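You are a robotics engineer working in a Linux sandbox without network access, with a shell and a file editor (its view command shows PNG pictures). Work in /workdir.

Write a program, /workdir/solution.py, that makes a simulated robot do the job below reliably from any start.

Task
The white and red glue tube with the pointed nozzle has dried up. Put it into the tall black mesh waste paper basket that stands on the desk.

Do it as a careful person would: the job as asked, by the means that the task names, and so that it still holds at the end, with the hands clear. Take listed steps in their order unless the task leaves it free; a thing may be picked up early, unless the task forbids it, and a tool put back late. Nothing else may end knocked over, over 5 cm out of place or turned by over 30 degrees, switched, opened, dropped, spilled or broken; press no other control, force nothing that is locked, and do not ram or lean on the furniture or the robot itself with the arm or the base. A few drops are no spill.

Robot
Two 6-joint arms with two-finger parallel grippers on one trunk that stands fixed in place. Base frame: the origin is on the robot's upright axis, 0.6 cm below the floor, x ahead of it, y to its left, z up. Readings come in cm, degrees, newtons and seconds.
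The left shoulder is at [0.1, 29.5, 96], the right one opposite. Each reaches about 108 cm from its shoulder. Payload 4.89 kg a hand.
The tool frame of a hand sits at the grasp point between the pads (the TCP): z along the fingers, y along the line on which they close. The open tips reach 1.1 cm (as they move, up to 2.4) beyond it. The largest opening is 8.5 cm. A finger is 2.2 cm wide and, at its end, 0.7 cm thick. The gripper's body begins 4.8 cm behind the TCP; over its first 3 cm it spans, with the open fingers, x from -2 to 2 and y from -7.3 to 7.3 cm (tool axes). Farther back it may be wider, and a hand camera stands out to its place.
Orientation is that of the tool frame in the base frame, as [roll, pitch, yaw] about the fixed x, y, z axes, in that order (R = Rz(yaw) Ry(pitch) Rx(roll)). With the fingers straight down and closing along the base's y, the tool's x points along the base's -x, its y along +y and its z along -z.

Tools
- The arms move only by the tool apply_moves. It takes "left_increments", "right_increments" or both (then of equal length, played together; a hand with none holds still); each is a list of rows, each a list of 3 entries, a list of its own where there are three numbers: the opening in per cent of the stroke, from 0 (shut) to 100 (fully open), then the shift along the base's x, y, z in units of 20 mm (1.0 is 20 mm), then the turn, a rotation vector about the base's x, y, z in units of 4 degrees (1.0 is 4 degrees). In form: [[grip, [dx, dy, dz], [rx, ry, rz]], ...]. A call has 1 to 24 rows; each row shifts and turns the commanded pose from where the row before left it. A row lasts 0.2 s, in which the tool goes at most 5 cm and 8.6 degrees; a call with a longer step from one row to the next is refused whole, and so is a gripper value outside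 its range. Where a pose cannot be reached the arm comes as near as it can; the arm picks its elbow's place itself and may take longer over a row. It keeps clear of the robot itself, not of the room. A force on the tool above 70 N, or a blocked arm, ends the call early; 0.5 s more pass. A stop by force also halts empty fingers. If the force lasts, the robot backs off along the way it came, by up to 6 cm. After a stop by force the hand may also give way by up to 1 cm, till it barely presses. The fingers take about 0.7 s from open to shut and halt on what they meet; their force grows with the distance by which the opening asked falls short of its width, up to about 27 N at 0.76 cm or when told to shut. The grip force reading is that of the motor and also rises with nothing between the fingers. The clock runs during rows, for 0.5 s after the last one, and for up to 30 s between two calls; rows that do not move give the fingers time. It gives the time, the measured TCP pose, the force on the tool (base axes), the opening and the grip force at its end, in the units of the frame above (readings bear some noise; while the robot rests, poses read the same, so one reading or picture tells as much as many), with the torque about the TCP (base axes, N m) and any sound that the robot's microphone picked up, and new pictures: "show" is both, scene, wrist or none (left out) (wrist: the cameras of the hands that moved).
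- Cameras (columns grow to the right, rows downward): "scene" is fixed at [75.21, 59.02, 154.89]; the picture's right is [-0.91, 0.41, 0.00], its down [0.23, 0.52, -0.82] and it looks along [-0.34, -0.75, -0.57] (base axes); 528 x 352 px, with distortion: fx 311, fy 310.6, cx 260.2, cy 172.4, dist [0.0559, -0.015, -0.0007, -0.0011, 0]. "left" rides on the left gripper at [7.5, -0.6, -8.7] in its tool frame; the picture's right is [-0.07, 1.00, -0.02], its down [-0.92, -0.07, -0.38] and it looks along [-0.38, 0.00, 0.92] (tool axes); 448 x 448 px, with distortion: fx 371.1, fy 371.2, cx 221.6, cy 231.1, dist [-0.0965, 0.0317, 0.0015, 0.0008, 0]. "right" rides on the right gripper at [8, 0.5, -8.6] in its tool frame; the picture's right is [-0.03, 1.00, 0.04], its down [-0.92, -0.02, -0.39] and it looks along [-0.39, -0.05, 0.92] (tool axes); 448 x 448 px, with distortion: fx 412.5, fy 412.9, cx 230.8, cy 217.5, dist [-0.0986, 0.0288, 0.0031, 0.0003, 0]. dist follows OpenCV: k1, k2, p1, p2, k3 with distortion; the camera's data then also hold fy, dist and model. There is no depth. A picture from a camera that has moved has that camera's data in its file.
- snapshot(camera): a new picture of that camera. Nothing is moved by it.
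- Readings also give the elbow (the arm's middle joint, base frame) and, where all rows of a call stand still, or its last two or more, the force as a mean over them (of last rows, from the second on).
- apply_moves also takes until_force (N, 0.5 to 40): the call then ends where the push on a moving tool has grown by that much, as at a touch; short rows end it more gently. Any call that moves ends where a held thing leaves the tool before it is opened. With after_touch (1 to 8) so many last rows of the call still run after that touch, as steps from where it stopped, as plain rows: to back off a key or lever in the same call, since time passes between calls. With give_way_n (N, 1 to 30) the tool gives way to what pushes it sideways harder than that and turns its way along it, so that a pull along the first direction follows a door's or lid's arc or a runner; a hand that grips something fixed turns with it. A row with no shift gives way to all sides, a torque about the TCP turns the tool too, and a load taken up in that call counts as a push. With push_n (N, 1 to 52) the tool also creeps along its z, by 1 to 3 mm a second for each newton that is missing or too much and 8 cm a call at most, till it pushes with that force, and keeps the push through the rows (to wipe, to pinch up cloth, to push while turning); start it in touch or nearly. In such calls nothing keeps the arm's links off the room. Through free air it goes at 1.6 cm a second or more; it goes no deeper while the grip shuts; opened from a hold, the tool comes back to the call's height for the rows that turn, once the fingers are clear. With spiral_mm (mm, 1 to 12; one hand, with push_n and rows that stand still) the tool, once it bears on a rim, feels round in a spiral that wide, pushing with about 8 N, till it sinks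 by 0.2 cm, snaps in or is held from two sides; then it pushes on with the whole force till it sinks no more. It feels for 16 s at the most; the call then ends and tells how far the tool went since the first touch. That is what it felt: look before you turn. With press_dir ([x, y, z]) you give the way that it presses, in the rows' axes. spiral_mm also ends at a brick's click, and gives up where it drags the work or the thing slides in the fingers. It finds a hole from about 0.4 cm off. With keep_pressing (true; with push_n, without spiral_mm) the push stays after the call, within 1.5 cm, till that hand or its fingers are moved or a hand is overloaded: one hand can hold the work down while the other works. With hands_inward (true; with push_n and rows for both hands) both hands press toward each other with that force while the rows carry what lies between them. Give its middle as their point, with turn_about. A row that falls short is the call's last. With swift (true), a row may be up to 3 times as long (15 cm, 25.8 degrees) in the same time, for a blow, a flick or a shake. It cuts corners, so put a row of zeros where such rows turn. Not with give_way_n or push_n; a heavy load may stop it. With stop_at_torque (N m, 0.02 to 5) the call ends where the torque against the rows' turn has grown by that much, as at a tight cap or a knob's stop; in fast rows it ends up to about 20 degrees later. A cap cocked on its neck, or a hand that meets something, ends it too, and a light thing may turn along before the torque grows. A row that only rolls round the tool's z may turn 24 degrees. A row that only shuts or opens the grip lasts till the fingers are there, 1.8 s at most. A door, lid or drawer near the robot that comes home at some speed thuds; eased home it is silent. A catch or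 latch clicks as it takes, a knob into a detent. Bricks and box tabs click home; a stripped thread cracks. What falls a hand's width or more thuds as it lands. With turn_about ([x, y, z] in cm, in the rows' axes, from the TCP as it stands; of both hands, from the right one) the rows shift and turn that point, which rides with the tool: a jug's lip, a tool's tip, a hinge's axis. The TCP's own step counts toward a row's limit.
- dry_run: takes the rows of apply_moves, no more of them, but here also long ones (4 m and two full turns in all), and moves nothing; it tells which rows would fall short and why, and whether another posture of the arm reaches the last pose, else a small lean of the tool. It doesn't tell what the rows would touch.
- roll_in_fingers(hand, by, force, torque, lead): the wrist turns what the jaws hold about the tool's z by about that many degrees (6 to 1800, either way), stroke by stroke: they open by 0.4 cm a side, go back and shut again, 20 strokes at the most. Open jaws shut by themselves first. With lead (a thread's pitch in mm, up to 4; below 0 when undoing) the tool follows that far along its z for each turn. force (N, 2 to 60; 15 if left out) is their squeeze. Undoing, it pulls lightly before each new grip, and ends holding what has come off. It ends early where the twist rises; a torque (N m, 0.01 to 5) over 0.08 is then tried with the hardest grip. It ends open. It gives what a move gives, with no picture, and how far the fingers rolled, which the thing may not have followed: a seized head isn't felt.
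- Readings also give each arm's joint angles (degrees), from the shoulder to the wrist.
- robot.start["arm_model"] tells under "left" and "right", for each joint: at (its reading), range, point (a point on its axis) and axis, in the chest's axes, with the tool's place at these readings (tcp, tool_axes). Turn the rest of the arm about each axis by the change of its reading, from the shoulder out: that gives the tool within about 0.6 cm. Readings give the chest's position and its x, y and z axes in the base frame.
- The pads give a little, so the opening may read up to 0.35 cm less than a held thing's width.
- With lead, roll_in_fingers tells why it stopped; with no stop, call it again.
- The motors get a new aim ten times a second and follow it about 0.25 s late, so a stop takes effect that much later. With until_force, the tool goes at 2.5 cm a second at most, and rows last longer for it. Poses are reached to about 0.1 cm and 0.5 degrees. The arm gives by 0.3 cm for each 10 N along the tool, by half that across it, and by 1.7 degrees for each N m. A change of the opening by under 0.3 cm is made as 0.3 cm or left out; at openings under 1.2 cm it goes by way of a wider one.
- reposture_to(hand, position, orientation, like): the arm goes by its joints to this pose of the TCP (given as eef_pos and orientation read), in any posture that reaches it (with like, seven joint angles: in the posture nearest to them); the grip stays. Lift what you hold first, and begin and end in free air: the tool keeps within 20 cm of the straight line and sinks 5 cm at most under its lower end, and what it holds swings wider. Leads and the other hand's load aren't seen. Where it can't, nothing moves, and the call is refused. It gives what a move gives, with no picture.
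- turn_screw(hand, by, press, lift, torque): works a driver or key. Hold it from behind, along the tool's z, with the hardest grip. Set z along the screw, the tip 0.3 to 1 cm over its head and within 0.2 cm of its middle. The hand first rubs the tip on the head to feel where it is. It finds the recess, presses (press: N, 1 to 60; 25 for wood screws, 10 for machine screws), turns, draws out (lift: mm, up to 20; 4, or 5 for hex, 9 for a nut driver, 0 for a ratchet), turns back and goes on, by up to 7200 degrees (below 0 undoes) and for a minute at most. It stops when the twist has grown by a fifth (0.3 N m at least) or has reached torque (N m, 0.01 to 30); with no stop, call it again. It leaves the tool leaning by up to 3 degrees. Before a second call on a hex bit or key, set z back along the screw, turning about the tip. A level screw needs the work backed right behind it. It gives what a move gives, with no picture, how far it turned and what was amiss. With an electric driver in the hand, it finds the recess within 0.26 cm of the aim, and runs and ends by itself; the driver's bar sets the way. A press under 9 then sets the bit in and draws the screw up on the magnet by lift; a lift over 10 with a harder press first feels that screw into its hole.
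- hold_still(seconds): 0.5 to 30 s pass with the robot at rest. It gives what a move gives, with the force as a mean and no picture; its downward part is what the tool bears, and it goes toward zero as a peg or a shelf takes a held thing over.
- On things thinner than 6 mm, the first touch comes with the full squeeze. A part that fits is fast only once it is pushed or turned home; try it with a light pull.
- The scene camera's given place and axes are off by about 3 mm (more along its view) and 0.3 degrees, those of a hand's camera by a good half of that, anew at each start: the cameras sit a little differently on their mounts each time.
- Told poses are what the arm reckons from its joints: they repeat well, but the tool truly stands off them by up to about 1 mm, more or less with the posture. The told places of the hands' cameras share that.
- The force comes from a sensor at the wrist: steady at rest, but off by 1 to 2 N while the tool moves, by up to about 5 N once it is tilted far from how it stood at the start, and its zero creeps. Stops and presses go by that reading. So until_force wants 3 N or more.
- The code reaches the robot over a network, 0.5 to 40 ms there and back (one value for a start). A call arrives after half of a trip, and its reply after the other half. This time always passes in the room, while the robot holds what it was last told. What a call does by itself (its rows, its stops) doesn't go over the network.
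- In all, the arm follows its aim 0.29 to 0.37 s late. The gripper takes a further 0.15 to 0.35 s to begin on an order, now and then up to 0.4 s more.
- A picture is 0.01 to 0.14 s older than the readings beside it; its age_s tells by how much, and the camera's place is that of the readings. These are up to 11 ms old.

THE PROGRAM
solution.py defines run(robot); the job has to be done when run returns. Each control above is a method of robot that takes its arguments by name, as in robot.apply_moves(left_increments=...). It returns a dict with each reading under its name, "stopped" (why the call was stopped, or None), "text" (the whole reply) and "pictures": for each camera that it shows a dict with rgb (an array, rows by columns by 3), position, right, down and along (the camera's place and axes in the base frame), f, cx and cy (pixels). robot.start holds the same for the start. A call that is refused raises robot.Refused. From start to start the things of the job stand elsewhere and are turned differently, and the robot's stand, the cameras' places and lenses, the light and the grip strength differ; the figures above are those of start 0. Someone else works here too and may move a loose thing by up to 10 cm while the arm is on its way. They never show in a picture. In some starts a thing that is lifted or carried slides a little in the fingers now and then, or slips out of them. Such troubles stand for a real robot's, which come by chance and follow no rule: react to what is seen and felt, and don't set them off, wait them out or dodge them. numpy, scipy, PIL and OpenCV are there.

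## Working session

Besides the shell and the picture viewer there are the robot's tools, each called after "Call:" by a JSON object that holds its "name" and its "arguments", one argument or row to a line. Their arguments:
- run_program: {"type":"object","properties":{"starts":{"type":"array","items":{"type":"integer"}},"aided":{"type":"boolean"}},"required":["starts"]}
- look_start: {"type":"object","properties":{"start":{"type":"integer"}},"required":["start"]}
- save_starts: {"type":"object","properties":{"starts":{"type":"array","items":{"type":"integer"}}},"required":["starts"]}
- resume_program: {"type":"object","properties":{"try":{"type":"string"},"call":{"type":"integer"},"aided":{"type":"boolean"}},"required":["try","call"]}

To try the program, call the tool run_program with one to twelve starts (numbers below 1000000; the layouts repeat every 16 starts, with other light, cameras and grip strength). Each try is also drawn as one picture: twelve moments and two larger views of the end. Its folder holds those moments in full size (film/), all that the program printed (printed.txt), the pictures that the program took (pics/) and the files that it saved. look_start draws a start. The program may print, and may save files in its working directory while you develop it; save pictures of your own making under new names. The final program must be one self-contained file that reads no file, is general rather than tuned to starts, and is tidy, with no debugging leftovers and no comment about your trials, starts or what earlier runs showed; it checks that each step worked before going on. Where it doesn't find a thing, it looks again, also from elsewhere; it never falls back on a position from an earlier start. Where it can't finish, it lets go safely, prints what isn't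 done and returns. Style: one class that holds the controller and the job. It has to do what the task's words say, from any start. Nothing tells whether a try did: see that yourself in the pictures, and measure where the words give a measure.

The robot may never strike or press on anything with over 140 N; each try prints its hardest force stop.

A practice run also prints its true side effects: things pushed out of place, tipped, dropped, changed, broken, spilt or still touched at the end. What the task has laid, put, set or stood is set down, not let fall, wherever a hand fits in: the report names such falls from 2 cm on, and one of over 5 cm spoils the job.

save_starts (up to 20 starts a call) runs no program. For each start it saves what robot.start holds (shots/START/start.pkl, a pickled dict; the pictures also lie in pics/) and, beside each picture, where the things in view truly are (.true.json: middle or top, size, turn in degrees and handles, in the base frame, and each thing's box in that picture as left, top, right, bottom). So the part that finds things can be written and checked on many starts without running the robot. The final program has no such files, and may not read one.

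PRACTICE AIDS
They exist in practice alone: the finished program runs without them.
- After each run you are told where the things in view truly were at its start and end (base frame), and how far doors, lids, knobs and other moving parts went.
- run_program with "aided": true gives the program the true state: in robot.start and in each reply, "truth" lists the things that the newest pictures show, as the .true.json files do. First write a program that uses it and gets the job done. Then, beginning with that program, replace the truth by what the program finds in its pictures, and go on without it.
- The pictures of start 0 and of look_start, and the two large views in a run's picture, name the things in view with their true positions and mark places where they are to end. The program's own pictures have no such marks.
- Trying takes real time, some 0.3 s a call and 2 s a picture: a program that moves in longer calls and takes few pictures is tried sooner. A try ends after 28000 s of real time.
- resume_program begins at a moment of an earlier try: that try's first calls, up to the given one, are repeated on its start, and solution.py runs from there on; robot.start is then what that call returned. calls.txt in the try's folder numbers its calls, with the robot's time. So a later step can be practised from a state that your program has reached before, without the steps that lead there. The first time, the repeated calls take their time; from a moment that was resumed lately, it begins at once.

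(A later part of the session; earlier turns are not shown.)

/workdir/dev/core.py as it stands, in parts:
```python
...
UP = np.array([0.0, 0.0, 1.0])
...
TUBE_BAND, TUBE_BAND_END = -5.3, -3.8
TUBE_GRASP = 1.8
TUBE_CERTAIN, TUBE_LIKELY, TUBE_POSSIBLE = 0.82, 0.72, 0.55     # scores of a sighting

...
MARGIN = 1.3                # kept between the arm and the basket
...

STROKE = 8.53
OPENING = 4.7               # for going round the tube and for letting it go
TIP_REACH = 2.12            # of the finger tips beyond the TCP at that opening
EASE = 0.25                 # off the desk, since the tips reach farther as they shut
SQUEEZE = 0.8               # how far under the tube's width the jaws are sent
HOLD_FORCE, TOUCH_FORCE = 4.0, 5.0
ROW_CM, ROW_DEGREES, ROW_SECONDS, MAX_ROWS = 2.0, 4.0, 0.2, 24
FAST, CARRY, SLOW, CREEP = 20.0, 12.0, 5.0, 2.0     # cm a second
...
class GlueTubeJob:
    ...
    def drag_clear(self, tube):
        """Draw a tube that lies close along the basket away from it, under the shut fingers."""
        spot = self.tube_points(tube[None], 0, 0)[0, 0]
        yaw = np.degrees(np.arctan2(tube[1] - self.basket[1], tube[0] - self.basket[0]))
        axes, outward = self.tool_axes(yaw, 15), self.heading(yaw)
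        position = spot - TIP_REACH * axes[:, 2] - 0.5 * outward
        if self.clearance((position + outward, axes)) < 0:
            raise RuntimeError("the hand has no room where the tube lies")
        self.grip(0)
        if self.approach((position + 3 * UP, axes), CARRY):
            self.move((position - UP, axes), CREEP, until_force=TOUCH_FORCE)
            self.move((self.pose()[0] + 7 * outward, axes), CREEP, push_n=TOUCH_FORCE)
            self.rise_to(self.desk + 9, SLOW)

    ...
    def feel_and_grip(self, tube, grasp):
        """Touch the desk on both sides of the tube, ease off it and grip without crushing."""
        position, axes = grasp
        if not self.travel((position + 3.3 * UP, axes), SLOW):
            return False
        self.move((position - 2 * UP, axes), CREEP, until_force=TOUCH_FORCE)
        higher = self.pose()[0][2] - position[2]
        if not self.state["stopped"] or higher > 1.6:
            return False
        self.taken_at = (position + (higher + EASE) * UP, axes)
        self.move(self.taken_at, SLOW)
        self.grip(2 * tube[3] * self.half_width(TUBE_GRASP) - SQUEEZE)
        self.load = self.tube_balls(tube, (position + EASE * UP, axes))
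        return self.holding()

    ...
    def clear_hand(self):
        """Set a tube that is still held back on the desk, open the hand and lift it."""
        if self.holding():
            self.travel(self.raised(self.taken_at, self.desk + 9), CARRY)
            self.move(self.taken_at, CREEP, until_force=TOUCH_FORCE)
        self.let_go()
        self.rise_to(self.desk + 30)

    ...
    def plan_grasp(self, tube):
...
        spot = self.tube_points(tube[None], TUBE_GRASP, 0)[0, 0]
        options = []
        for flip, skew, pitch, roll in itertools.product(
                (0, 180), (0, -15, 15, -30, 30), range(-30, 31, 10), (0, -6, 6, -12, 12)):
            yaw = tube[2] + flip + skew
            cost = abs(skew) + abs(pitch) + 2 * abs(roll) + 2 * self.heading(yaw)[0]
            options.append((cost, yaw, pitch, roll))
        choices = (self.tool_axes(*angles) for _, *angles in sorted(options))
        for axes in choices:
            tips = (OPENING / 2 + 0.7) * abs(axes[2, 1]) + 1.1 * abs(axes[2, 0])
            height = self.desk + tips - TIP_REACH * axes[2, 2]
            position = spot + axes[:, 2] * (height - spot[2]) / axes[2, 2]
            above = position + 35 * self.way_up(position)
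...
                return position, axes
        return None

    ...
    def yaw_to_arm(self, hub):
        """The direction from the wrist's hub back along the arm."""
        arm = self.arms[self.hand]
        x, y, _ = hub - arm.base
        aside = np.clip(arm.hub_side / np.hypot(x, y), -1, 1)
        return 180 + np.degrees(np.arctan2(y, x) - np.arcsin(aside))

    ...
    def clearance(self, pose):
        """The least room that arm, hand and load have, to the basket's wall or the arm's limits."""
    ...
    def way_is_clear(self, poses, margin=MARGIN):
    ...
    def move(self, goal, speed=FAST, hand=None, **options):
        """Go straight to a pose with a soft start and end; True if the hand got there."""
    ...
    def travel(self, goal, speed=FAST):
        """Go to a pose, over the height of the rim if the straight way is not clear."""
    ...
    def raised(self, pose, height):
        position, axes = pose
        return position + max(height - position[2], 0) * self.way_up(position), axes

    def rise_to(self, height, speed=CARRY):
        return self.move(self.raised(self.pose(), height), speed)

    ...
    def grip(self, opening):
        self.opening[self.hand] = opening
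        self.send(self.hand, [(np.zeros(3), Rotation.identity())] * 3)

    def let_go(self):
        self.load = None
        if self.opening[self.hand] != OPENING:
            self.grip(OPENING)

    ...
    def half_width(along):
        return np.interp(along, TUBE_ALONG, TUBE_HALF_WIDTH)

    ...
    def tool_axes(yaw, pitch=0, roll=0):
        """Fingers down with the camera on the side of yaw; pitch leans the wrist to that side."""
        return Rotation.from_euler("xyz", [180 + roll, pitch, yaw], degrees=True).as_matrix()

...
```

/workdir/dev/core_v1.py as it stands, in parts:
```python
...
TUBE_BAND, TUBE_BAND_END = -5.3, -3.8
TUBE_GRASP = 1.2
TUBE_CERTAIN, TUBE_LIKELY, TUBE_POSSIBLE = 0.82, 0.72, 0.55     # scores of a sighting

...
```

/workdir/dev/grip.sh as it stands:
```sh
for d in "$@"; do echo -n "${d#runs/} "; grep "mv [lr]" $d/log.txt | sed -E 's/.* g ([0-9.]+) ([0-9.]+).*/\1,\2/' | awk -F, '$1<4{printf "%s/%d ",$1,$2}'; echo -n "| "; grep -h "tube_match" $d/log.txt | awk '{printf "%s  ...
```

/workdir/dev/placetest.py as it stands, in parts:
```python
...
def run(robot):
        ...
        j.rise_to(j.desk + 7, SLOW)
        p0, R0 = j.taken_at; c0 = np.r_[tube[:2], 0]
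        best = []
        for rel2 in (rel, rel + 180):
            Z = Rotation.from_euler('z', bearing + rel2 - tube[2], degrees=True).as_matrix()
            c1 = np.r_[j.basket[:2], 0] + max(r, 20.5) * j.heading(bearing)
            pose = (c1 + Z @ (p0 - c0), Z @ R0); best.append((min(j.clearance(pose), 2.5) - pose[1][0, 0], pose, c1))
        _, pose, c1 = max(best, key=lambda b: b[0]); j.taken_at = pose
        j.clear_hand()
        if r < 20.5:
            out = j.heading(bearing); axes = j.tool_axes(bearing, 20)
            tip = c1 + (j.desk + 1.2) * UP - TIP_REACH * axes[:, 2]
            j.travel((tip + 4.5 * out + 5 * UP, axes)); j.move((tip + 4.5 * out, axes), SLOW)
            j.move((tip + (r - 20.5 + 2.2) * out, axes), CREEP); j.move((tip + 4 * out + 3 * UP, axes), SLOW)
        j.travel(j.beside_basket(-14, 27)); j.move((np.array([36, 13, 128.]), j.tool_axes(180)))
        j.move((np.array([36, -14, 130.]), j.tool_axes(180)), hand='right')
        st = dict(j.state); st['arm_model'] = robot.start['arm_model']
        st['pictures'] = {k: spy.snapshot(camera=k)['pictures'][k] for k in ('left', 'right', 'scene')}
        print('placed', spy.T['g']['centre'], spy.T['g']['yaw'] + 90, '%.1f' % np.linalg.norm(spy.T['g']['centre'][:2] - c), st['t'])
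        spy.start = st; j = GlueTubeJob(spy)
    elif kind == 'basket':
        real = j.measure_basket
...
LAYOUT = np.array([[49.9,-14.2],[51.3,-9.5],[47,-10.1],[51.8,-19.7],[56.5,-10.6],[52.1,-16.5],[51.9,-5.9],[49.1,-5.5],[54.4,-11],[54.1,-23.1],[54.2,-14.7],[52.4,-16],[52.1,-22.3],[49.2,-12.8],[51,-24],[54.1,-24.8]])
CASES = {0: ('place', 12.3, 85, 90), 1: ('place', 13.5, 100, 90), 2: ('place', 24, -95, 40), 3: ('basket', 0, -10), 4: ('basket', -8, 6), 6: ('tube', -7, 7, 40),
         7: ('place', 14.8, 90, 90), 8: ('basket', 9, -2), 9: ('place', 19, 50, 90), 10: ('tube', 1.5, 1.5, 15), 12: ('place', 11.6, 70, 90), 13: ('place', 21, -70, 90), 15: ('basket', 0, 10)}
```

```bash
cd /workdir && python - <<'E'
s=open('dev/core.py').read()
def rep(a,b):
    global s
    assert s.count(a)==1,(s.count(a),a)
    s=s.replace(a,b)
rep("TUBE_GRASP = 1.8\n","TUBE_GRASP = 1.2\n")
rep("EASE = 0.25 ","EASE = 0.3  ")
rep("SQUEEZE = 0.8               # how far under the tube's width the jaws are sent\n","SQUEEZES = 0.35, 0.7, 1.05  # how far under the tube's width the jaws are sent, step by step\n")
rep("HOLD_FORCE, TOUCH_FORCE = 4.0, 5.0","TOUCH_FORCE, HOLD_FORCE, FIRM_FORCE = 5.0, 4.0, 18.0")
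rep('''        self.grip(2 * tube[3] * self.half_width(TUBE_GRASP) - SQUEEZE)
''','''        for squeeze in SQUEEZES:
            self.grip(2 * tube[3] * self.half_width(TUBE_GRASP) - squeeze)
            if self.state[f"{self.hand}_finger_force"] > FIRM_FORCE:
                break
''')
rep("axes, outward = self.tool_axes(yaw, 15)","axes, outward = self.tool_axes(yaw, 30)")
rep('''        position = spot - TIP_REACH * axes[:, 2] - 0.5 * outward
        if self.clearance((position + outward, axes)) < 0:''','''        position = spot + UP - axes @ [FINGER_HALF_WIDTH, 0, TIP_REACH]
        if self.clearance((position, axes)) < -MARGIN:''')
rep("self.move((position - UP, axes), CREEP, until","self.move((position - 2 * UP, axes), CREEP, until")
rep("tips = (OPENING / 2 + 0.7) * abs(axes[2, 1]) + 1.1 * abs(axes[2, 0])\n            height = self.desk + tips - TIP_REACH * axes[2, 2]\n",
    "height = self.desk + abs(axes[2]) @ [FINGER_HALF_WIDTH, OPENING / 2, TIP_REACH]\n")
rep("STROKE = 8.53\n","STROKE, FINGER_HALF_WIDTH = 8.53, 1.1\n")
open('dev/core.py','w').write(s)
s=open('dev/placetest.py').read()
rep("r - 20.5 + 2.2","r - 20.5 + 0.6")
rep("        j.clear_hand()\n","""        if bearing < 0:
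            j.move((j.basket[:3] + [-18, -45, 30], j.tool_axes(200)), hand='right')
            opts = [(c1 + (j.desk + h) * UP, j.tool_axes(j.yaw_to_arm(c1), p)) for h in range(3, 40) for p in range(0, 50, 5)]
            j.travel(next(o for o in opts if j.way_is_clear([o, j.raised(o, j.basket[2] + 8)], 2)), CARRY); j.let_go(); j.rise_to(j.basket[2] + 8)
        j.clear_hand()
""")
rep("2: ('place', 24, -95, 40)","2: ('place', 21, -75, 40)")
open('dev/placetest.py','w').write(s)
E
cat dev/core.py dev/debug.py dev/placetest.py > solution.py
```

```text
(no output)
```

Call:
{"name": "run_program", "arguments": {
  "starts": [160,162,172,170],
  "aided": true
}}

```text
start 160: the program ran to its end; ended at 149 s after 82 calls; force stops 0; side effects: none; picture: runs/018_start160/film.png
truly, at the start (base frame, cm): glue tube middle [52.8, 14.1, 77.3], turned -143.0 degrees; waste paper basket middle [49.9, -14.2, 92.0], turned -31.0 degrees
truly, at the end (base frame, cm): glue tube middle [47.6, -13.4, 77.8], turned 20.0 degrees; waste paper basket middle [49.9, -16.0, 92.0], turned -33.0 degrees
truly, parts that move: red test button slides from 0 (shut) to 2 (open) mm: -0 at the start, -0 to -0 on the way, -0 at the end; pad minus key slides from 0 (shut) to 2 (open) mm: -0 at the start, -0 to -0 on the way, -0 at the end; pad star key slides from 0 (shut) to 2 (open) mm: -0 at the start, -0 to -0 on the way, -0 at the end; pad plus key slides from 0 (shut) to 2 (open) mm: -0 at the start, -0 to -0 on the way, -0 at the end; pad 9 key slides from 0 (shut) to 2 (open) mm: -0 at the start, -0 to -0 on the way, -0 at the end; pad slash key slides from 0 (shut) to 2 (open) mm: -0 at the start, -0 to -0 on the way, -0 at the end; pad 6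 key slides from 0 (shut) to 2 (open) mm: -0 at the start, -0 to -0 on the way, -0 at the end; pad 8 key slides from 0 (shut) to 2 (open) mm: -0 at the start, -0 to -0 on the way, -0 at the end
case 0 place [12.3, 85, 90]
tube [ 52.97  13.86 306.9    1.03]
placed [50.4, -2.1, 77.3] -25.0 12.1 59.6
tube [ 50.63  -2.29 335.2    1.02]
BASKET MOVED [ 49.65 -15.1  107.46  12.91]
tube [ 50.91  -2.71 334.7    1.03]
BASKET MOVED [ 49.75 -15.95 107.46  12.91]
tube [ 50.93  -2.71 334.4    1.02]
tube [ 51.29   4.05 336.1    1.05]
release ([ 46.79 -13.26  88.96] R[173.  19. -63.]) gap 6.7
tube [ 47.51 -13.04 109.2    1.04]
Done: the glue tube lies in the waste paper basket.

start 162: the program ran to its end; ended at 112 s after 73 calls; force stops 0; side effects: none; picture: runs/018_start162/film.png
truly, at the start (base frame, cm): glue tube middle [45.2, 16.6, 75.9], turned 9.0 degrees; waste paper basket middle [47.0, -10.1, 89.4], turned 109.0 degrees
truly, at the end (base frame, cm): glue tube middle [46.7, -10.0, 76.3], turned -61.0 degrees; waste paper basket middle [47.0, -10.1, 89.4], turned 109.0 degrees
truly, parts that move: red test button slides from 0 (shut) to 2 (open) mm: -0 at the start, -0 to -0 on the way, -0 at the end; pad minus key slides from 0 (shut) to 2 (open) mm: -0 at the start, -0 to -0 on the way, -0 at the end; pad star key slides from 0 (shut) to 2 (open) mm: -0 at the start, -0 to -0 on the way, -0 at the end; pad plus key slides from 0 (shut) to 2 (open) mm: -0 at the start, -0 to -0 on the way, -0 at the end; pad 9 key slides from 0 (shut) to 2 (open) mm: -0 at the start, -0 to -0 on the way, -0 at the end; pad slash key slides from 0 (shut) to 2 (open) mm: -0 at the start, -0 to -0 on the way, -0 at the end; pad 6 key slides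 from 0 (shut) to 2 (open) mm: -0 at the start, -0 to -0 on the way, -0 at the end; pad 8 key slides from 0 (shut) to 2 (open) mm: -0 at the start, -0 to -0 on the way, -0 at the end
case 2 place [21, -75, 40]
tube [45.15 16.57 99.5   0.94]
placed [53.9, -35.6, 75.9] 148.0 26.4 51.5
tube [ 54.41 -36.57 149.     1.06]
release ([ 45.21 -11.04  85.19] R[-180.  -20. -157.]) gap 4.3
tube [ 46.58 -10.08 208.6    0.94]
Done: the glue tube lies in the waste paper basket.

start 172: the program ran to its end; ended at 138 s after 74 calls; force stops 0; side effects: none; picture: runs/018_start172/film.png
truly, at the start (base frame, cm): glue tube middle [53.2, 10.7, 76.5], turned -35.0 degrees; waste paper basket middle [52.1, -22.3, 91.0], turned -177.0 degrees
truly, at the end (base frame, cm): glue tube middle [49.6, -20.7, 76.9], turned 74.0 degrees; waste paper basket middle [52.0, -22.4, 91.0], turned -178.0 degrees; pink braided ring middle [66.1, 1.8, 76.1]
truly, parts that move: red test button slides from 0 (shut) to 2 (open) mm: -0 at the start, -0 to -0 on the way, -0 at the end; pad minus key slides from 0 (shut) to 2 (open) mm: -0 at the start, -0 to -0 on the way, -0 at the end; pad star key slides from 0 (shut) to 2 (open) mm: -0 at the start, -0 to -0 on the way, -0 at the end; pad plus key slides from 0 (shut) to 2 (open) mm: -0 at the start, -0 to -0 on the way, -0 at the end; pad 9 key slides from 0 (shut) to 2 (open) mm: -0 at the start, -0 to -0 on the way, -0 at the end; pad slash key slides from 0 (shut) to 2 (open) mm: -0 at the start, -0 to -0 on the way, -0 at the end; pad 6 key slides from 0 (shut) to 2 (open) mm: -0 at the start, -0 to -0 on the way, -0 at the end; pad Enter key slides from 0 (shut) to 2 (open) mm: -0 at the start, -0 to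 -0 on the way, -0 at the end
case 12 place [11.6, 70, 90]
tube [53.01 10.61 55.1   1.  ]
placed [55.9, -9.1, 76.5] -54.0 13.7 62.3
tube [ 55.77  -9.56 306.1    1.  ]
tube [ 58.07  -2.98 307.1    0.99]
release ([ 49.01 -19.03  87.88] R[-173.   19.  -23.]) gap 7.3
tube [ 49.68 -20.48 164.     1.  ]
Done: the glue tube lies in the waste paper basket.

start 170: the program ran to its end; ended at 51 s after 27 calls; force stops 0; side effects: none; picture: runs/018_start170/film.png
truly, at the start (base frame, cm): glue tube middle [44.1, 11.3, 76.6], turned -14.0 degrees; waste paper basket middle [54.2, -14.7, 90.1], turned -99.0 degrees
truly, at the end (base frame, cm): glue tube middle [50.3, -13.0, 77.0], turned 36.0 degrees; waste paper basket middle [54.2, -14.7, 90.1], turned -99.0 degrees; pink braided ring middle [72.3, 12.1, 76.1]
truly, parts that move: red test button slides from 0 (shut) to 2 (open) mm: -0 at the start, -0 to -0 on the way, -0 at the end; pad minus key slides from 0 (shut) to 2 (open) mm: -0 at the start, -0 to -0 on the way, -0 at the end; pad star key slides from 0 (shut) to 2 (open) mm: -0 at the start, -0 to -0 on the way, -0 at the end; Pause key slides from 0 (shut) to 2 (open) mm: -0 at the start, -0 to -0 on the way, -0 at the end; Scr key slides from 0 (shut) to 2 (open) mm: -0 at the start, -0 to -0 on the way, -0 at the end; Prt key slides from 0 (shut) to 2 (open) mm: -0 at the start, -0 to -0 on the way, -0 at the end; pad slash key slides from 0 (shut) to 2 (open) mm: -0 at the start, -0 to -0 on the way, -0 at the end; Num key slides from 0 (shut) to 2 (open) mm: -0 at the start, -0 to -0 on the way, -0 at the end
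case 10 tube [1.5, 1.5, 15]
tube [44.23 11.3  75.7   1.06]
release ([ 51.1  -11.65  85.6 ] R[171.  23. -61.]) gap 3.6
tube [ 50.21 -12.6  125.5    1.06]
Done: the glue tube lies in the waste paper basket.
```

```bash
cd /workdir && cat dev/core.py && sh dev/grip.sh runs/018_*
```

```text
"""Put the glue tube into the mesh waste paper basket. Lengths are in cm, angles in degrees."""
import contextlib
import itertools
from types import SimpleNamespace

import cv2
import numpy as np
from scipy import ndimage
from scipy.spatial.transform import Rotation

UP = np.array([0.0, 0.0, 1.0])
SIDE = {"left": 1, "right": -1}
USUAL_DESK = 76.0           # where the search for the desk's height begins

# The tube's shape at size 1, along its axis from the flat end to the nozzle's tip.
TUBE_ALONG = np.array([-6.3, 2.8, 3.3, 4.5, 6.15])
TUBE_HALF_WIDTH = np.array([1.62, 1.08, 0.55, 0.5, 0.2])
TUBE_AXIS_HEIGHT, TUBE_AXIS_SLOPE = 0.72, 0.12
TUBE_BAND, TUBE_BAND_END = -5.3, -3.8
TUBE_GRASP = 1.2
TUBE_CERTAIN, TUBE_LIKELY, TUBE_POSSIBLE = 0.82, 0.72, 0.55     # scores of a sighting

# The basket's shape; its place, radius and height are measured.
RIM_HALF_WIDTH, RIM_HALF_HEIGHT = 0.35, 0.65
RIM_DROP = 1.1              # from the basket's top to the middle of the rim's dark band
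FOOT_RATIO, FOOT_HEIGHT, FLOOR_THICKNESS, WALL_FLARE = 0.78, 2.5, 0.5, 0.1

# Balls (x, y, z, radius) in the tool frame that cover the hand without its camera.
HAND_BALLS = np.array([
    [0, 2.4, 1, 1.3], [0, -2.4, 1, 1.3], [0, 2.8, -1, 1.5], [0, -2.8, -1, 1.5],
    [0, 4, -3, 2], [0, -4, -3, 2], [0, 4.5, -6, 2.4], [0, -4.5, -6, 2.4],
    [0, 0, -7, 3], [0, 0, -11, 4.2], [0, 0, -14, 4.4], [0, 0, -17, 4.8], [0, 0, -20.5, 5],
    [-4, 1, -10, 2.3], [-4, -1, -10, 2.3]])
CAMERA_RADIUS, WRIST_RADIUS, FOREARM_RADIUS = 2.4, 5.4, 6.0
MARGIN = 1.3                # kept between the arm and the basket
OVER_RIM = 8.0              # at which the TCP crosses the basket's rim

STROKE, FINGER_HALF_WIDTH = 8.53, 1.1
OPENING = 4.7               # for going round the tube and for letting it go
TIP_REACH = 2.12            # of the finger tips beyond the TCP at that opening
EASE = 0.3                  # off the desk, since the tips reach farther as they shut
SQUEEZES = 0.35, 0.7, 1.05  # how far under the tube's width the jaws are sent, step by step
TOUCH_FORCE, HOLD_FORCE, FIRM_FORCE = 5.0, 4.0, 18.0
ROW_CM, ROW_DEGREES, ROW_SECONDS, MAX_ROWS = 2.0, 4.0, 0.2, 24
FAST, CARRY, SLOW, CREEP = 20.0, 12.0, 5.0, 2.0     # cm a second
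WATCH_DISTANCE = 31.0
ATTEMPTS = 8


class GlueTubeJob:
    """One hand takes the tube and lowers it into the basket; the other hand's camera watches.

    A pose is (position, axes), a tube is (x, y, angle of the nozzle, size) and a basket is
    (x, y, height of the rim, radius of the rim).
    """

    def __init__(self, robot):
        self.robot = robot
        self.state = robot.start
        self.hand, self.watcher = "left", "right"
        self.opening = {hand: self.state[f"{hand}_finger_gap"] for hand in SIDE}
        self.arms = {hand: self.measure_arm(hand) for hand in SIDE}
        self.desk = USUAL_DESK
        self.basket = None
        self.load = None        # balls that cover the held tube, in the tool frame
        self.taken_at = None    # the pose in which it was gripped

    # ---------------------------------------------------------------- the job

    def run(self):
        try:
            self.do_job()
            print("Done: the glue tube lies in the waste paper basket.")
        except (RuntimeError, self.robot.Refused) as trouble:
            print(f"Not done: the glue tube is not known to be in the basket ({trouble}).")
            with contextlib.suppress(RuntimeError, self.robot.Refused):
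                self.clear_hand()

    def do_job(self):
        self.measure_basket(self.locate_basket())
        for attempt in itertools.count():
            tube = self.locate_tube(may_be_inside=attempt > 0)
            if self.in_basket(tube):
                self.travel(self.beside_basket())
                return
            if attempt == ATTEMPTS:
                raise RuntimeError("it could not be brought there")
            self.choose_hand(tube)
            if self.plan_grasp(tube) is None:
                self.drag_clear(tube)
            elif self.pick_up(tube):
                self.deliver()
            self.clear_hand()

    def locate_basket(self):
        """Find the basket, from other places if need be, and return the watcher's view."""
        cameras = (self.watcher, self.hand, "scene")
        views = [self.make_view(self.state["pictures"][camera]) for camera in cameras]
        homes = {hand: self.pose(hand) for hand in SIDE}
        shifts = [(0, 12), (12, 0), (-8, 6), (8, 25)]
        while (basket := self.find_basket(views)) is None:
            if not shifts:
                raise RuntimeError("the basket was not found")
            ahead, outward = shifts.pop(0)
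            for hand, (position, axes) in homes.items():
                self.move((position + [ahead, outward * SIDE[hand], 4], axes), hand=hand)
            views = self.look(*cameras)
        self.basket, self.desk = basket, self.fit_desk(views, basket)
        return views[0]

    def measure_basket(self, earlier):
        """Measure the basket in two views that the watcher's camera takes from different places."""
        for distance in (WATCH_DISTANCE, 12) * 3:
            self.park(self.watcher, distance)
            views = self.look(self.watcher) + [earlier]
            basket = self.find_basket(views)
            if basket is not None and all(self.basket_match([v], basket) > 0.45 for v in views):
                self.basket, self.desk = basket, (self.desk + self.fit_desk(views, basket)) / 2
                if distance != WATCH_DISTANCE:
                    self.park(self.watcher)
                return
            earlier = views[0]
            basket = self.find_basket([earlier] + self.look("scene"))
            if basket is not None:
                self.basket = basket
        raise RuntimeError("the basket could not be measured")

    def basket_moved(self):
        """Look whether the basket still stands where it stood, and follow it if not."""
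        before = self.basket[:2]
        for farther in (0, 4, -4, 8):
            views = self.look(self.watcher)
            basket = self.fit_basket(views, self.basket, sized=True)
            if self.basket_match(views, basket) > 0.5:
                self.basket = basket
                return np.linalg.norm(basket[:2] - before) > 0.6
            basket = self.find_basket(views + self.look("scene", self.hand))
            if basket is not None:
                self.basket = np.r_[basket[:2], self.basket[2:]]
            self.park(self.watcher, WATCH_DISTANCE + farther)
        raise RuntimeError("the basket was lost from sight")

    def locate_tube(self, may_be_inside):
        """Find the tube on the desk or in the basket, from other places if need be."""
        lookouts = [(-6, 28), (-10, 8), (-14, 42), (0, 18), (-3, 2)]
        while True:
            sightings = []
            for camera in (self.hand, "scene", self.watcher):
                score, tube = self.find_tube(*self.look(camera))
                inside = may_be_inside and score > TUBE_POSSIBLE and self.in_basket(tube)
                if inside or score > TUBE_CERTAIN:
                    return tube
                sightings.append((score, tube))
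            score, tube = max(sightings, key=lambda sighting: sighting[0])
            if score > TUBE_LIKELY:
                return tube
            if not lookouts:
                raise RuntimeError("the tube was not found")
            lookout = self.beside_basket(*lookouts.pop(0))
            if self.clearance(lookout) >= MARGIN:
                self.approach(lookout, FAST)

    def choose_hand(self, tube):
        """Work with the hand on whose side of the basket the tube lies, and open it."""
        if (tube[1] - self.basket[1]) * SIDE[self.hand] < 0:
            self.travel(self.beside_basket())
            self.park(self.hand)
            self.hand, self.watcher = self.watcher, self.hand
        self.let_go()

    def in_basket(self, tube):
        return np.linalg.norm(tube[:2] - self.basket[:2]) < FOOT_RATIO * self.basket[3] - 1

    def drag_clear(self, tube):
        """Draw a tube that lies close along the basket away from it, under the shut fingers."""
        spot = self.tube_points(tube[None], 0, 0)[0, 0]
        yaw = np.degrees(np.arctan2(tube[1] - self.basket[1], tube[0] - self.basket[0]))
        axes, outward = self.tool_axes(yaw, 30), self.heading(yaw)
        position = spot + UP - axes @ [FINGER_HALF_WIDTH, 0, TIP_REACH]
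        if self.clearance((position, axes)) < -MARGIN:
            raise RuntimeError("the hand has no room where the tube lies")
        self.grip(0)
        if self.approach((position + 3 * UP, axes), CARRY):
            self.move((position - 2 * UP, axes), CREEP, until_force=TOUCH_FORCE)
            self.move((self.pose()[0] + 7 * outward, axes), CREEP, push_n=TOUCH_FORCE)
            self.rise_to(self.desk + 9, SLOW)

    def pick_up(self, tube):
        """Come down over the tube in stages, looking anew at each; False if things have moved."""
        grasp = self.plan_grasp(tube)
        for height, speed, tolerance in ((14, FAST, 3.0), (4, CARRY, 1.2)):
            if not self.approach(self.raised(grasp, grasp[0][2] + height), speed):
                return False
            tube = self.follow_tube(tube, tolerance)
            if tube is None or (grasp := self.plan_grasp(tube)) is None:
                return False
        return self.feel_and_grip(tube, grasp)

    def feel_and_grip(self, tube, grasp):
        """Touch the desk on both sides of the tube, ease off it and grip without crushing."""
        position, axes = grasp
        if not self.travel((position + 3.3 * UP, axes), SLOW):
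            return False
        self.move((position - 2 * UP, axes), CREEP, until_force=TOUCH_FORCE)
        higher = self.pose()[0][2] - position[2]
        if not self.state["stopped"] or higher > 1.6:
            return False
        self.taken_at = (position + (higher + EASE) * UP, axes)
        self.move(self.taken_at, SLOW)
        for squeeze in SQUEEZES:
            self.grip(2 * tube[3] * self.half_width(TUBE_GRASP) - squeeze)
            if self.state[f"{self.hand}_finger_force"] > FIRM_FORCE:
                break
        self.load = self.tube_balls(tube, (position + EASE * UP, axes))
        return self.holding()

    def deliver(self):
        """Carry the tube over the basket and put it in; it ends early if the tube is lost."""
        self.approach(self.raised(self.taken_at, self.desk + 7), SLOW)
        for _ in range(ATTEMPTS):
            if self.holding() and self.approach(self.plan_entry(), CARRY):
                self.lower_and_release()

    def lower_and_release(self):
        """Go in as deep as the wrist can above the rim, open, and come out the same way."""
        entry = self.pose()
        release = self.plan_release(entry)
        nearly, = self.between(entry, release, [0.8])
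        if self.move(nearly, CARRY):
            self.move(release, CREEP, until_force=TOUCH_FORCE)
            self.let_go()
        if not self.move(entry, CARRY):
            raise RuntimeError("the hand was stopped on its way out of the basket")

    def clear_hand(self):
        """Set a tube that is still held back on the desk, open the hand and lift it."""
        if self.holding():
            self.travel(self.raised(self.taken_at, self.desk + 9), CARRY)
            self.move(self.taken_at, CREEP, until_force=TOUCH_FORCE)
        self.let_go()
        self.rise_to(self.desk + 30)

    # ---------------------------------------------------------------- planning

    def plan_grasp(self, tube):
        """The pose with the tips on the desk astride the tube; None if the hand has no room."""
        spot = self.tube_points(tube[None], TUBE_GRASP, 0)[0, 0]
        options = []
        for flip, skew, pitch, roll in itertools.product(
                (0, 180), (0, -15, 15, -30, 30), range(-30, 31, 10), (0, -6, 6, -12, 12)):
            yaw = tube[2] + flip + skew
            cost = abs(skew) + abs(pitch) + 2 * abs(roll) + 2 * self.heading(yaw)[0]
            options.append((cost, yaw, pitch, roll))
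        choices = (self.tool_axes(*angles) for _, *angles in sorted(options))
        for axes in choices:
            height = self.desk + abs(axes[2]) @ [FINGER_HALF_WIDTH, OPENING / 2, TIP_REACH]
            position = spot + axes[:, 2] * (height - spot[2]) / axes[2, 2]
            above = position + 35 * self.way_up(position)
            if self.way_is_clear([(position, axes), (above, axes)]):
                return position, axes
        return None

    def plan_entry(self):
        """The pose over the basket's middle, leaning outward only as far as the reach demands."""
        for pitch in range(0, 46, 5):
            axes = self.release_axes(pitch)
            pose = (self.basket[:3] + OVER_RIM * UP - axes[:, 0] * [1, 1, 0], axes)
            if self.clearance(pose) >= MARGIN:
                return pose
        raise RuntimeError("the basket is out of reach")

    def plan_release(self, entry):
        """The pose in the basket that brings the tube lowest and has a clear way from the entry."""
        yaw = self.yaw_to_arm(self.basket[:3])
        options = []
        for pitch in range(-25, 46, 5):
            axes = self.release_axes(pitch)
            hang = np.min(self.load[:, :3] @ axes[2] - self.load[:, 3])
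            for offset, depth in itertools.product(range(-4, 7), np.arange(2, 22, 0.5)):
                position = self.basket[:3] + offset * self.heading(yaw) - depth * UP
                fall = position[2] + hang - self.desk - FLOOR_THICKNESS
                if fall > -0.5:
                    options.append((fall + 0.2 * abs(offset), (position, axes)))
        for _, pose in sorted(options, key=lambda option: option[0]):
            if self.way_is_clear([pose, entry]):
                return pose
        raise RuntimeError("the hand does not fit into the basket")

    def release_axes(self, pitch):
        """The wrist leaning toward the arm by pitch, twisted to turn the flat end away from it."""
        axes = self.tool_axes(self.yaw_to_arm(self.basket[:3]), pitch)
        flat_end, camera_side = self.load[0], self.pose()[1][:, 0]
        twist = np.copysign(160, camera_side @ axes[:, 1]) if flat_end[0] > 0 else 0
        return axes @ Rotation.from_euler("z", twist, degrees=True).as_matrix()

    def beside_basket(self, ahead=0, outward=27):
        position = self.basket[:3] + [ahead, outward * SIDE[self.hand], OVER_RIM]
        return position, self.tool_axes(self.yaw_to_arm(position))

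    def way_up(self, position):
        """The shift for each cm of height: straight up, but away from the basket close beside it."""
        away = (position - self.basket[:3]) * [1, 1, 0]
        distance = np.linalg.norm(away)
        beside = 0.8 * self.basket[3] < distance < self.basket[3] + 12
        return UP + 0.12 * away / distance if beside else UP

    def measure_arm(self, hand):
        """The arm's dimensions from its model, and the balls that cover its hand and camera."""
< truncated lines 310-464 >
... view):
        """Try the tube's outline at each red or white spot of the desk; the best (score, tube)."""
        grid = self.desk_grid(0.4) + 0.5 * UP
        angles = np.arange(0, 360, 7.5)
        guesses = []
        for image, blur, places in ((view.red, 1.3, [TUBE_BAND]), (view.white, 2.5, [-3, -1, 1])):
            top = self.sample(view, image, grid)
            seen = np.float32(np.isfinite(top))
            near, wide = (cv2.GaussianBlur(np.nan_to_num(top), (0, 0), sigma)
                          / (cv2.GaussianBlur(seen, (0, 0), sigma) + 1e-6) for sigma in (blur, 6))
            for spot in grid[self.peaks((near - wide) * seen, 0.04, 40)]:
                tubes = np.vstack([np.column_stack([(spot - along * self.heading(angles))[:, :2],
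                                                    angles, np.ones_like(angles)])
                                   for along in places])
                scores = self.rate(self.tube_edges(view, tubes, 0.7), 0.15)
                guesses.append((scores.max(), tubes[scores.argmax()]))
        guesses.sort(key=lambda guess: -guess[0])
        tubes = [self.fit_tube(view, tube) for score, tube in guesses[:8] if score > 0.4]
        rated = [(self.tube_match(view, tube) * self.tube_likeness(view, tube), tube)
                 for tube in tubes]
        return max(rated, key=lambda pair: pair[0], default=(0, None))

    def follow_tube(self, tube, tolerance):
        """The tube as the hand's camera sees it now; None if it is not about where it was."""
        view, = self.look(self.hand)
        seen = self.fit_tube(view, tube)
        if self.tube_match(view, seen) < 0.8:
            score, seen = self.find_tube(view)
            if score < TUBE_POSSIBLE:
                return None
        return seen if np.linalg.norm(seen[:2] - tube[:2]) < tolerance else None

    def fit_tube(self, view, tube):
        for reach, step in ((0.6, 0.4), (max(0.15, 1.5 * self.pixel_size(view, tube)), 0.16)):
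            tube = self.climb(lambda tubes: self.rate(self.tube_edges(view, tubes, reach), 0.6),
                              tube, step * np.array([1, 1, 10, 0.1]))
        return tube

    def tube_match(self, view, tube):
        """The share of the outline in view that lies on an edge."""
        edges = self.tube_edges(view, tube[None], max(0.3, 2 * self.pixel_size(view, tube)))
        seen = np.isfinite(edges)
        return np.mean(edges[seen] > 0.1) if seen.mean() > 0.4 and 0.8 < tube[3] < 1.25 else 0

    def tube_likeness(self, view, tube):
        """How well a white body of this shape explains the picture; 0 if the colours are wrong."""
        along, across = (grid.ravel() for grid in np.mgrid[-7.6:7.6:0.2, -3:3.1:0.2])
        points = self.tube_points(tube[None], along, across)[0]
        red, warm, white = (self.sample(view, image, points)
                            for image in (view.red, view.warm, view.white))
        outside = np.maximum(abs(across) - self.half_width(along), abs(along) - TUBE_ALONG[-1])
        body = (outside < -0.15) & (along > TUBE_BAND_END)
        band = (outside < -0.15) & ~body
        if not np.isfinite(red[body | band]).all():
            return 0
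        tint = np.percentile(red[body], 30)
        colourless = abs(tint) < 0.3 and abs(np.median(warm[body])) < 0.4
        around = (outside > 0.25) & np.isfinite(white)
        redness = np.percentile(red[band], 85) - max(tint, np.median(red[around]))
        if not colourless or redness < 0.05:
            return 0
        used = body | around
        return np.corrcoef(white[used], body[used])[0, 1] * min(0.7 + redness, 1)

    def tube_edges(self, view, tubes, reach):
        """The contrast across the outline, point by point, for each of several tubes."""
        side = np.arange(-5.7, 5.9, 0.4)
        end, tip = np.linspace(-1.2, 1.2, 7), np.zeros(3)
        outlines = []
        for outward in (-reach, reach):
            half = np.maximum(self.half_width(side) + outward, 0)
            along = np.r_[side, side, np.full(7, -5.85 - outward), tip + TUBE_ALONG[-1] + outward]
            outlines.append(self.tube_points(tubes, along, np.r_[half, -half, end, tip]))
        inner, outer = outlines
        edges = self.sample(view, view.white, inner) - self.sample(view, view.white, outer)
        band = along < TUBE_BAND_END
        red = self.sample(view, view.red, inner[:, band]) - self.sample(view, view.red, outer[:, band])
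        edges[:, band] = np.maximum(edges[:, band], red)
        return edges

    def tube_points(self, tubes, along, across):
        x, y, angle, size = tubes.T[..., None]
        cos, sin = np.cos(np.radians(angle)), np.sin(np.radians(angle))
        return np.stack([x + size * (along * cos - across * sin),
                         y + size * (along * sin + across * cos),
                         self.desk + size * (TUBE_AXIS_HEIGHT + TUBE_AXIS_SLOPE * along)], -1)

    def pixel_size(self, view, tube):
        return np.linalg.norm(view.position - [tube[0], tube[1], self.desk]) / view.focal[0]

    @staticmethod
    def half_width(along):
        return np.interp(along, TUBE_ALONG, TUBE_HALF_WIDTH)

    # ---------------------------------------------------------------- seeing the basket

    def find_basket(self, views):
        """Seek a dark round foot on the desk with a rim above it; None if there is none."""
        grid = self.desk_grid(1.5)
        everywhere = np.insert(grid.reshape(-1, 3), 3, 13.0, axis=1)
        scores = self.foot_score(views, everywhere, 1.8, 18).reshape(grid.shape[:2])
        shifts = np.arange(-1.5, 1.6, 0.5)
        offsets = np.array(list(itertools.product(
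            shifts, shifts, np.arange(23, 36.1, 0.6), np.arange(-1, 0.7, 0.4))))
        found = []
        for spot in grid[self.peaks(scores, 0.1, 4)]:
            foot = np.r_[spot, 13.0]
            for reach in (0.8, 0.35):
                foot = self.climb(lambda feet: self.foot_score(views, feet, reach, 36),
                                  foot, [reach, reach, 0, reach])
            rims = sum(self.rate(self.rim_line(view, foot + offsets, 0.6, 30), 0.3) for view in views)
            basket = self.fit_basket(views, foot + offsets[rims.argmax()])
            found.append((self.basket_match(views, basket), basket))
        match, basket = max(found, key=lambda pair: pair[0], default=(0, None))
        return basket if match > 0.38 else None

    def fit_basket(self, views, basket, sized=False):
        def on_line(baskets):
            return sum(self.rate(self.rim_line(view, baskets, 0.6, 48), 0.3) for view in views)

        def on_edges(baskets):
            return sum(self.rate(abs(self.rim_edges(view, baskets, 0.15, 90)), 0.6).sum(0)
                       for view in views)

        shifts = np.arange(-1.6, 1.7, 0.4)
        nearby = basket + np.array(list(itertools.product(shifts, shifts, [0], [0])))
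        step = np.array([1, 1, 0, 0] if sized else [1, 1, 1, 0.5])
        basket = self.climb(on_line, nearby[on_line(nearby).argmax()], 0.4 * step)
        return self.climb(on_edges, basket, 0.2 * step)

    def fit_desk(self, views, basket):
        """The desk's height: where the foot stands straight under the rim."""
        foot = np.array([basket[0], basket[1], self.desk, basket[3]])
        for reach in (0.8, 0.25):
            foot = self.climb(lambda feet: self.foot_score(views, feet, reach, 72),
                              foot, [0, 0, reach, reach / 2])
        return foot[2]

    def basket_match(self, views, basket):
        """The share of the rim that shows as a line, in the two views that show it best."""
        lines = [self.rim_line(view, basket[None], 0.35, 90) for view in views]
        shares = [np.mean(line > 0.1) / max(np.isfinite(line).mean(), 0.7) for line in lines]
        return np.mean(sorted(shares)[-2:])

    def rim_edges(self, view, baskets, reach, count):
        """The contrast on either side of the rim, point by point, for each of several baskets."""
        angles = np.arange(count) * 360 / count
        outward = self.heading(angles)
        ring = (baskets[:, None, :3] - RIM_DROP * UP
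                + (baskets[:, None, 3:] - RIM_HALF_WIDTH) * outward)
        sight = view.position - ring.mean(0)
        normal = np.cross(self.heading(angles + 90), sight)
        normal /= np.linalg.norm(normal, axis=1, keepdims=True)
        half = np.hypot(RIM_HALF_WIDTH * (normal * outward).sum(1), RIM_HALF_HEIGHT * normal[:, 2])
        reach = np.maximum(reach, 1.3 * np.linalg.norm(sight, axis=1) / view.focal[0])
        off, on = normal * (half + reach)[:, None], normal * np.maximum(half - reach, 0)[:, None]
        return np.stack([self.sample(view, view.bright, ring + side * off)
                         - self.sample(view, view.bright, ring + side * on) for side in (-1, 1)])

    def rim_line(self, view, baskets, reach, count):
        """How much darker, or how much lighter, the rim is than both of its sides."""
        sides = self.rim_edges(view, baskets, reach, count)
        return np.maximum(sides.min(0), -sides.max(0))

    def foot_score(self, views, feet, reach, count):
        """How well feet (x, y, height of the desk, radius of the rim) stand out from the desk."""
        outward = self.heading(np.arange(count) * 360 / count)
        ring = feet[:, None, :3] + FOOT_RATIO * feet[:, None, 3:] * outward
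        scores = []
        for view in views:
            far_side = ((view.position - ring) * (outward - WALL_FLARE * UP)).sum(-1) < 0
            edge = ring + far_side[..., None] * FOOT_HEIGHT * (UP + WALL_FLARE * outward)
            wood = view.bright + view.warm
            scores.append(self.rate(self.sample(view, wood, edge + reach * outward)
                                    - self.sample(view, wood, edge - reach * outward), 0.6))
        return np.mean(scores, axis=0)

    # ---------------------------------------------------------------- pictures and geometry

    def look(self, *cameras):
        return [self.make_view(self.robot.snapshot(camera=camera)["pictures"][camera])
                for camera in cameras]

    def desk_grid(self, step):
        x, y = np.mgrid[15:95:step, -60:60:step]
        return np.stack([x, y, np.full_like(x, self.desk)], -1)

    @staticmethod
    def make_view(picture):
        """A camera's data and its picture as logarithms, whose differences ignore light and cast."""
        logs = np.log(cv2.GaussianBlur(np.float32(picture["rgb"]), (0, 0), 0.8) + 10)
        return SimpleNamespace(
            position=np.array(picture["position"], float),
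            axes=np.array([picture["right"], picture["down"], picture["along"]], float),
            focal=(picture["f"], picture.get("fy", picture["f"])),
            centre=(picture["cx"], picture["cy"]),
            dist=np.float32(picture.get("dist", np.zeros(5))),
            bright=logs.mean(2), white=logs.min(2) - 0.4 * logs.max(2),
            red=logs[..., 0] - logs[..., 1], warm=logs[..., 0] - logs[..., 2])

    @staticmethod
    def sample(view, image, points):
        """The image's values where points of the room appear in it; NaN outside the picture."""
        local = np.float32((points - view.position) @ view.axes.T)
        depth = np.maximum(local[..., 2], 0.1)
        x, y = local[..., 0] / depth, local[..., 1] / depth
        k1, k2, p1, p2, k3 = view.dist
        r2 = np.minimum(x * x + y * y, 2)
        gain = 1 + r2 * (k1 + r2 * (k2 + r2 * k3))
        column = view.focal[0] * (x * gain + 2 * p1 * x * y + p2 * (r2 + 2 * x * x)) + view.centre[0]
        row = view.focal[1] * (y * gain + 2 * p2 * x * y + p1 * (r2 + 2 * y * y)) + view.centre[1]
        places = [row, np.where(r2 < 2, column, -9)]
        return ndimage.map_coordinates(image, places, order=1, cval=np.nan)

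    @staticmethod
    def rate(contrasts, full):
        """The mean of contrasts that level off at full; what is out of view counts for nothing."""
        return np.nan_to_num(np.tanh(contrasts / full)).mean(-1)

    @staticmethod
    def peaks(image, floor, count):
        rows, columns = np.nonzero((image == ndimage.maximum_filter(image, 9)) & (image > floor))
        order = np.argsort(-image[rows, columns])[:count]
        return rows[order], columns[order]

    @staticmethod
    def climb(score, start, step):
        """Pattern search for the maximum of a score that rates many rows of parameters at once."""
        best = np.array(start, float)
        pattern = np.array(list(itertools.product(*[(0, -s, s) if s else (0,) for s in step])))
        for scale in (1, 0.5, 0.25):
            for _ in range(8):
                choice = int(np.argmax(score(best + scale * pattern)))
                if choice == 0:
                    break
                best = best + scale * pattern[choice]
        return best

    @staticmethod
    def heading(angle):
        angle = np.radians(angle)
        return np.stack([np.cos(angle), np.sin(angle), np.zeros_like(angle)], -1)

    @staticmethod
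    def tool_axes(yaw, pitch=0, roll=0):
        """Fingers down with the camera on the side of yaw; pitch leans the wrist to that side."""
        return Rotation.from_euler("xyz", [180 + roll, pitch, yaw], degrees=True).as_matrix()

    def coordinates(self, pose):
        """Position, yaw, pitch and roll, with the yaw counted within the range of the wrist."""
        position, axes = pose
        roll, pitch, yaw = Rotation.from_matrix(axes).as_euler("xyz", degrees=True)
        lowest = self.yaw_to_arm(position - self.arms[self.hand].hub_back * axes[:, 2]) - 180
        return np.r_[position, lowest + (yaw - lowest) % 360, pitch, roll % 360 - 180]

    def between(self, start, goal, shares):
        first, last = self.coordinates(start), self.coordinates(goal)
        return [(row[:3], self.tool_axes(*row[3:])) for row in first + np.outer(shares, last - first)]

    def count_steps(self, start, goal, length, angle):
        change = abs(self.coordinates(goal) - self.coordinates(start))
        return int(max(np.linalg.norm(change[:3]) / length, change[3:].sum() / angle)) + 1


def run(robot):
    GlueTubeJob(robot).run()
018_start160 2.37/7 2.21/22 2.21/22 2.21/22 2.21/22 0.0/44 0.0/44 0.0/44 0.0/44 0.0/44 0.0/44 0.0/44 0.0/44 0.0/45 2.37/6 2.24/18 2.24/18 2.24/18 2.24/18 2.24/18 2.24/18 | 1.00 1.00 0.99 1.00 | 0.97 0.89 0.13 0.87 0.24 0.87 0 0.89 0.75 | thud 0
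018_start162 2.11/10 2.04/24 2.04/24 2.04/25 2.04/24 2.04/24 2.04/13 1.96/25 1.96/25 1.96/25 1.96/26 1.96/26 1.96/25 | 1.00 1.00 1.00 0.87 | 0.97 0.40 0.00 0.30 0.00 0.73 0.00 0.91 | thud 1
018_start170 2.35/13 2.23/32 2.23/32 2.23/31 2.23/32 2.23/31 2.23/31 | 0.97 1.00 | 0.83 0.62 | thud 0
018_start172 2.28/8 2.21/14 2.16/21 2.16/21 2.16/21 2.16/22 0.0/18 0.0/18 0.0/18 0.0/18 0.0/18 0.0/18 2.28/8 2.21/14 2.16/22 2.16/23 2.16/21 2.08/20 2.08/20 2.08/21 | 1.00 1.00 1.00 0.99 | 0.96 0.81 0.80 0.53 0.27 0.93 0.72 | thud 0
```

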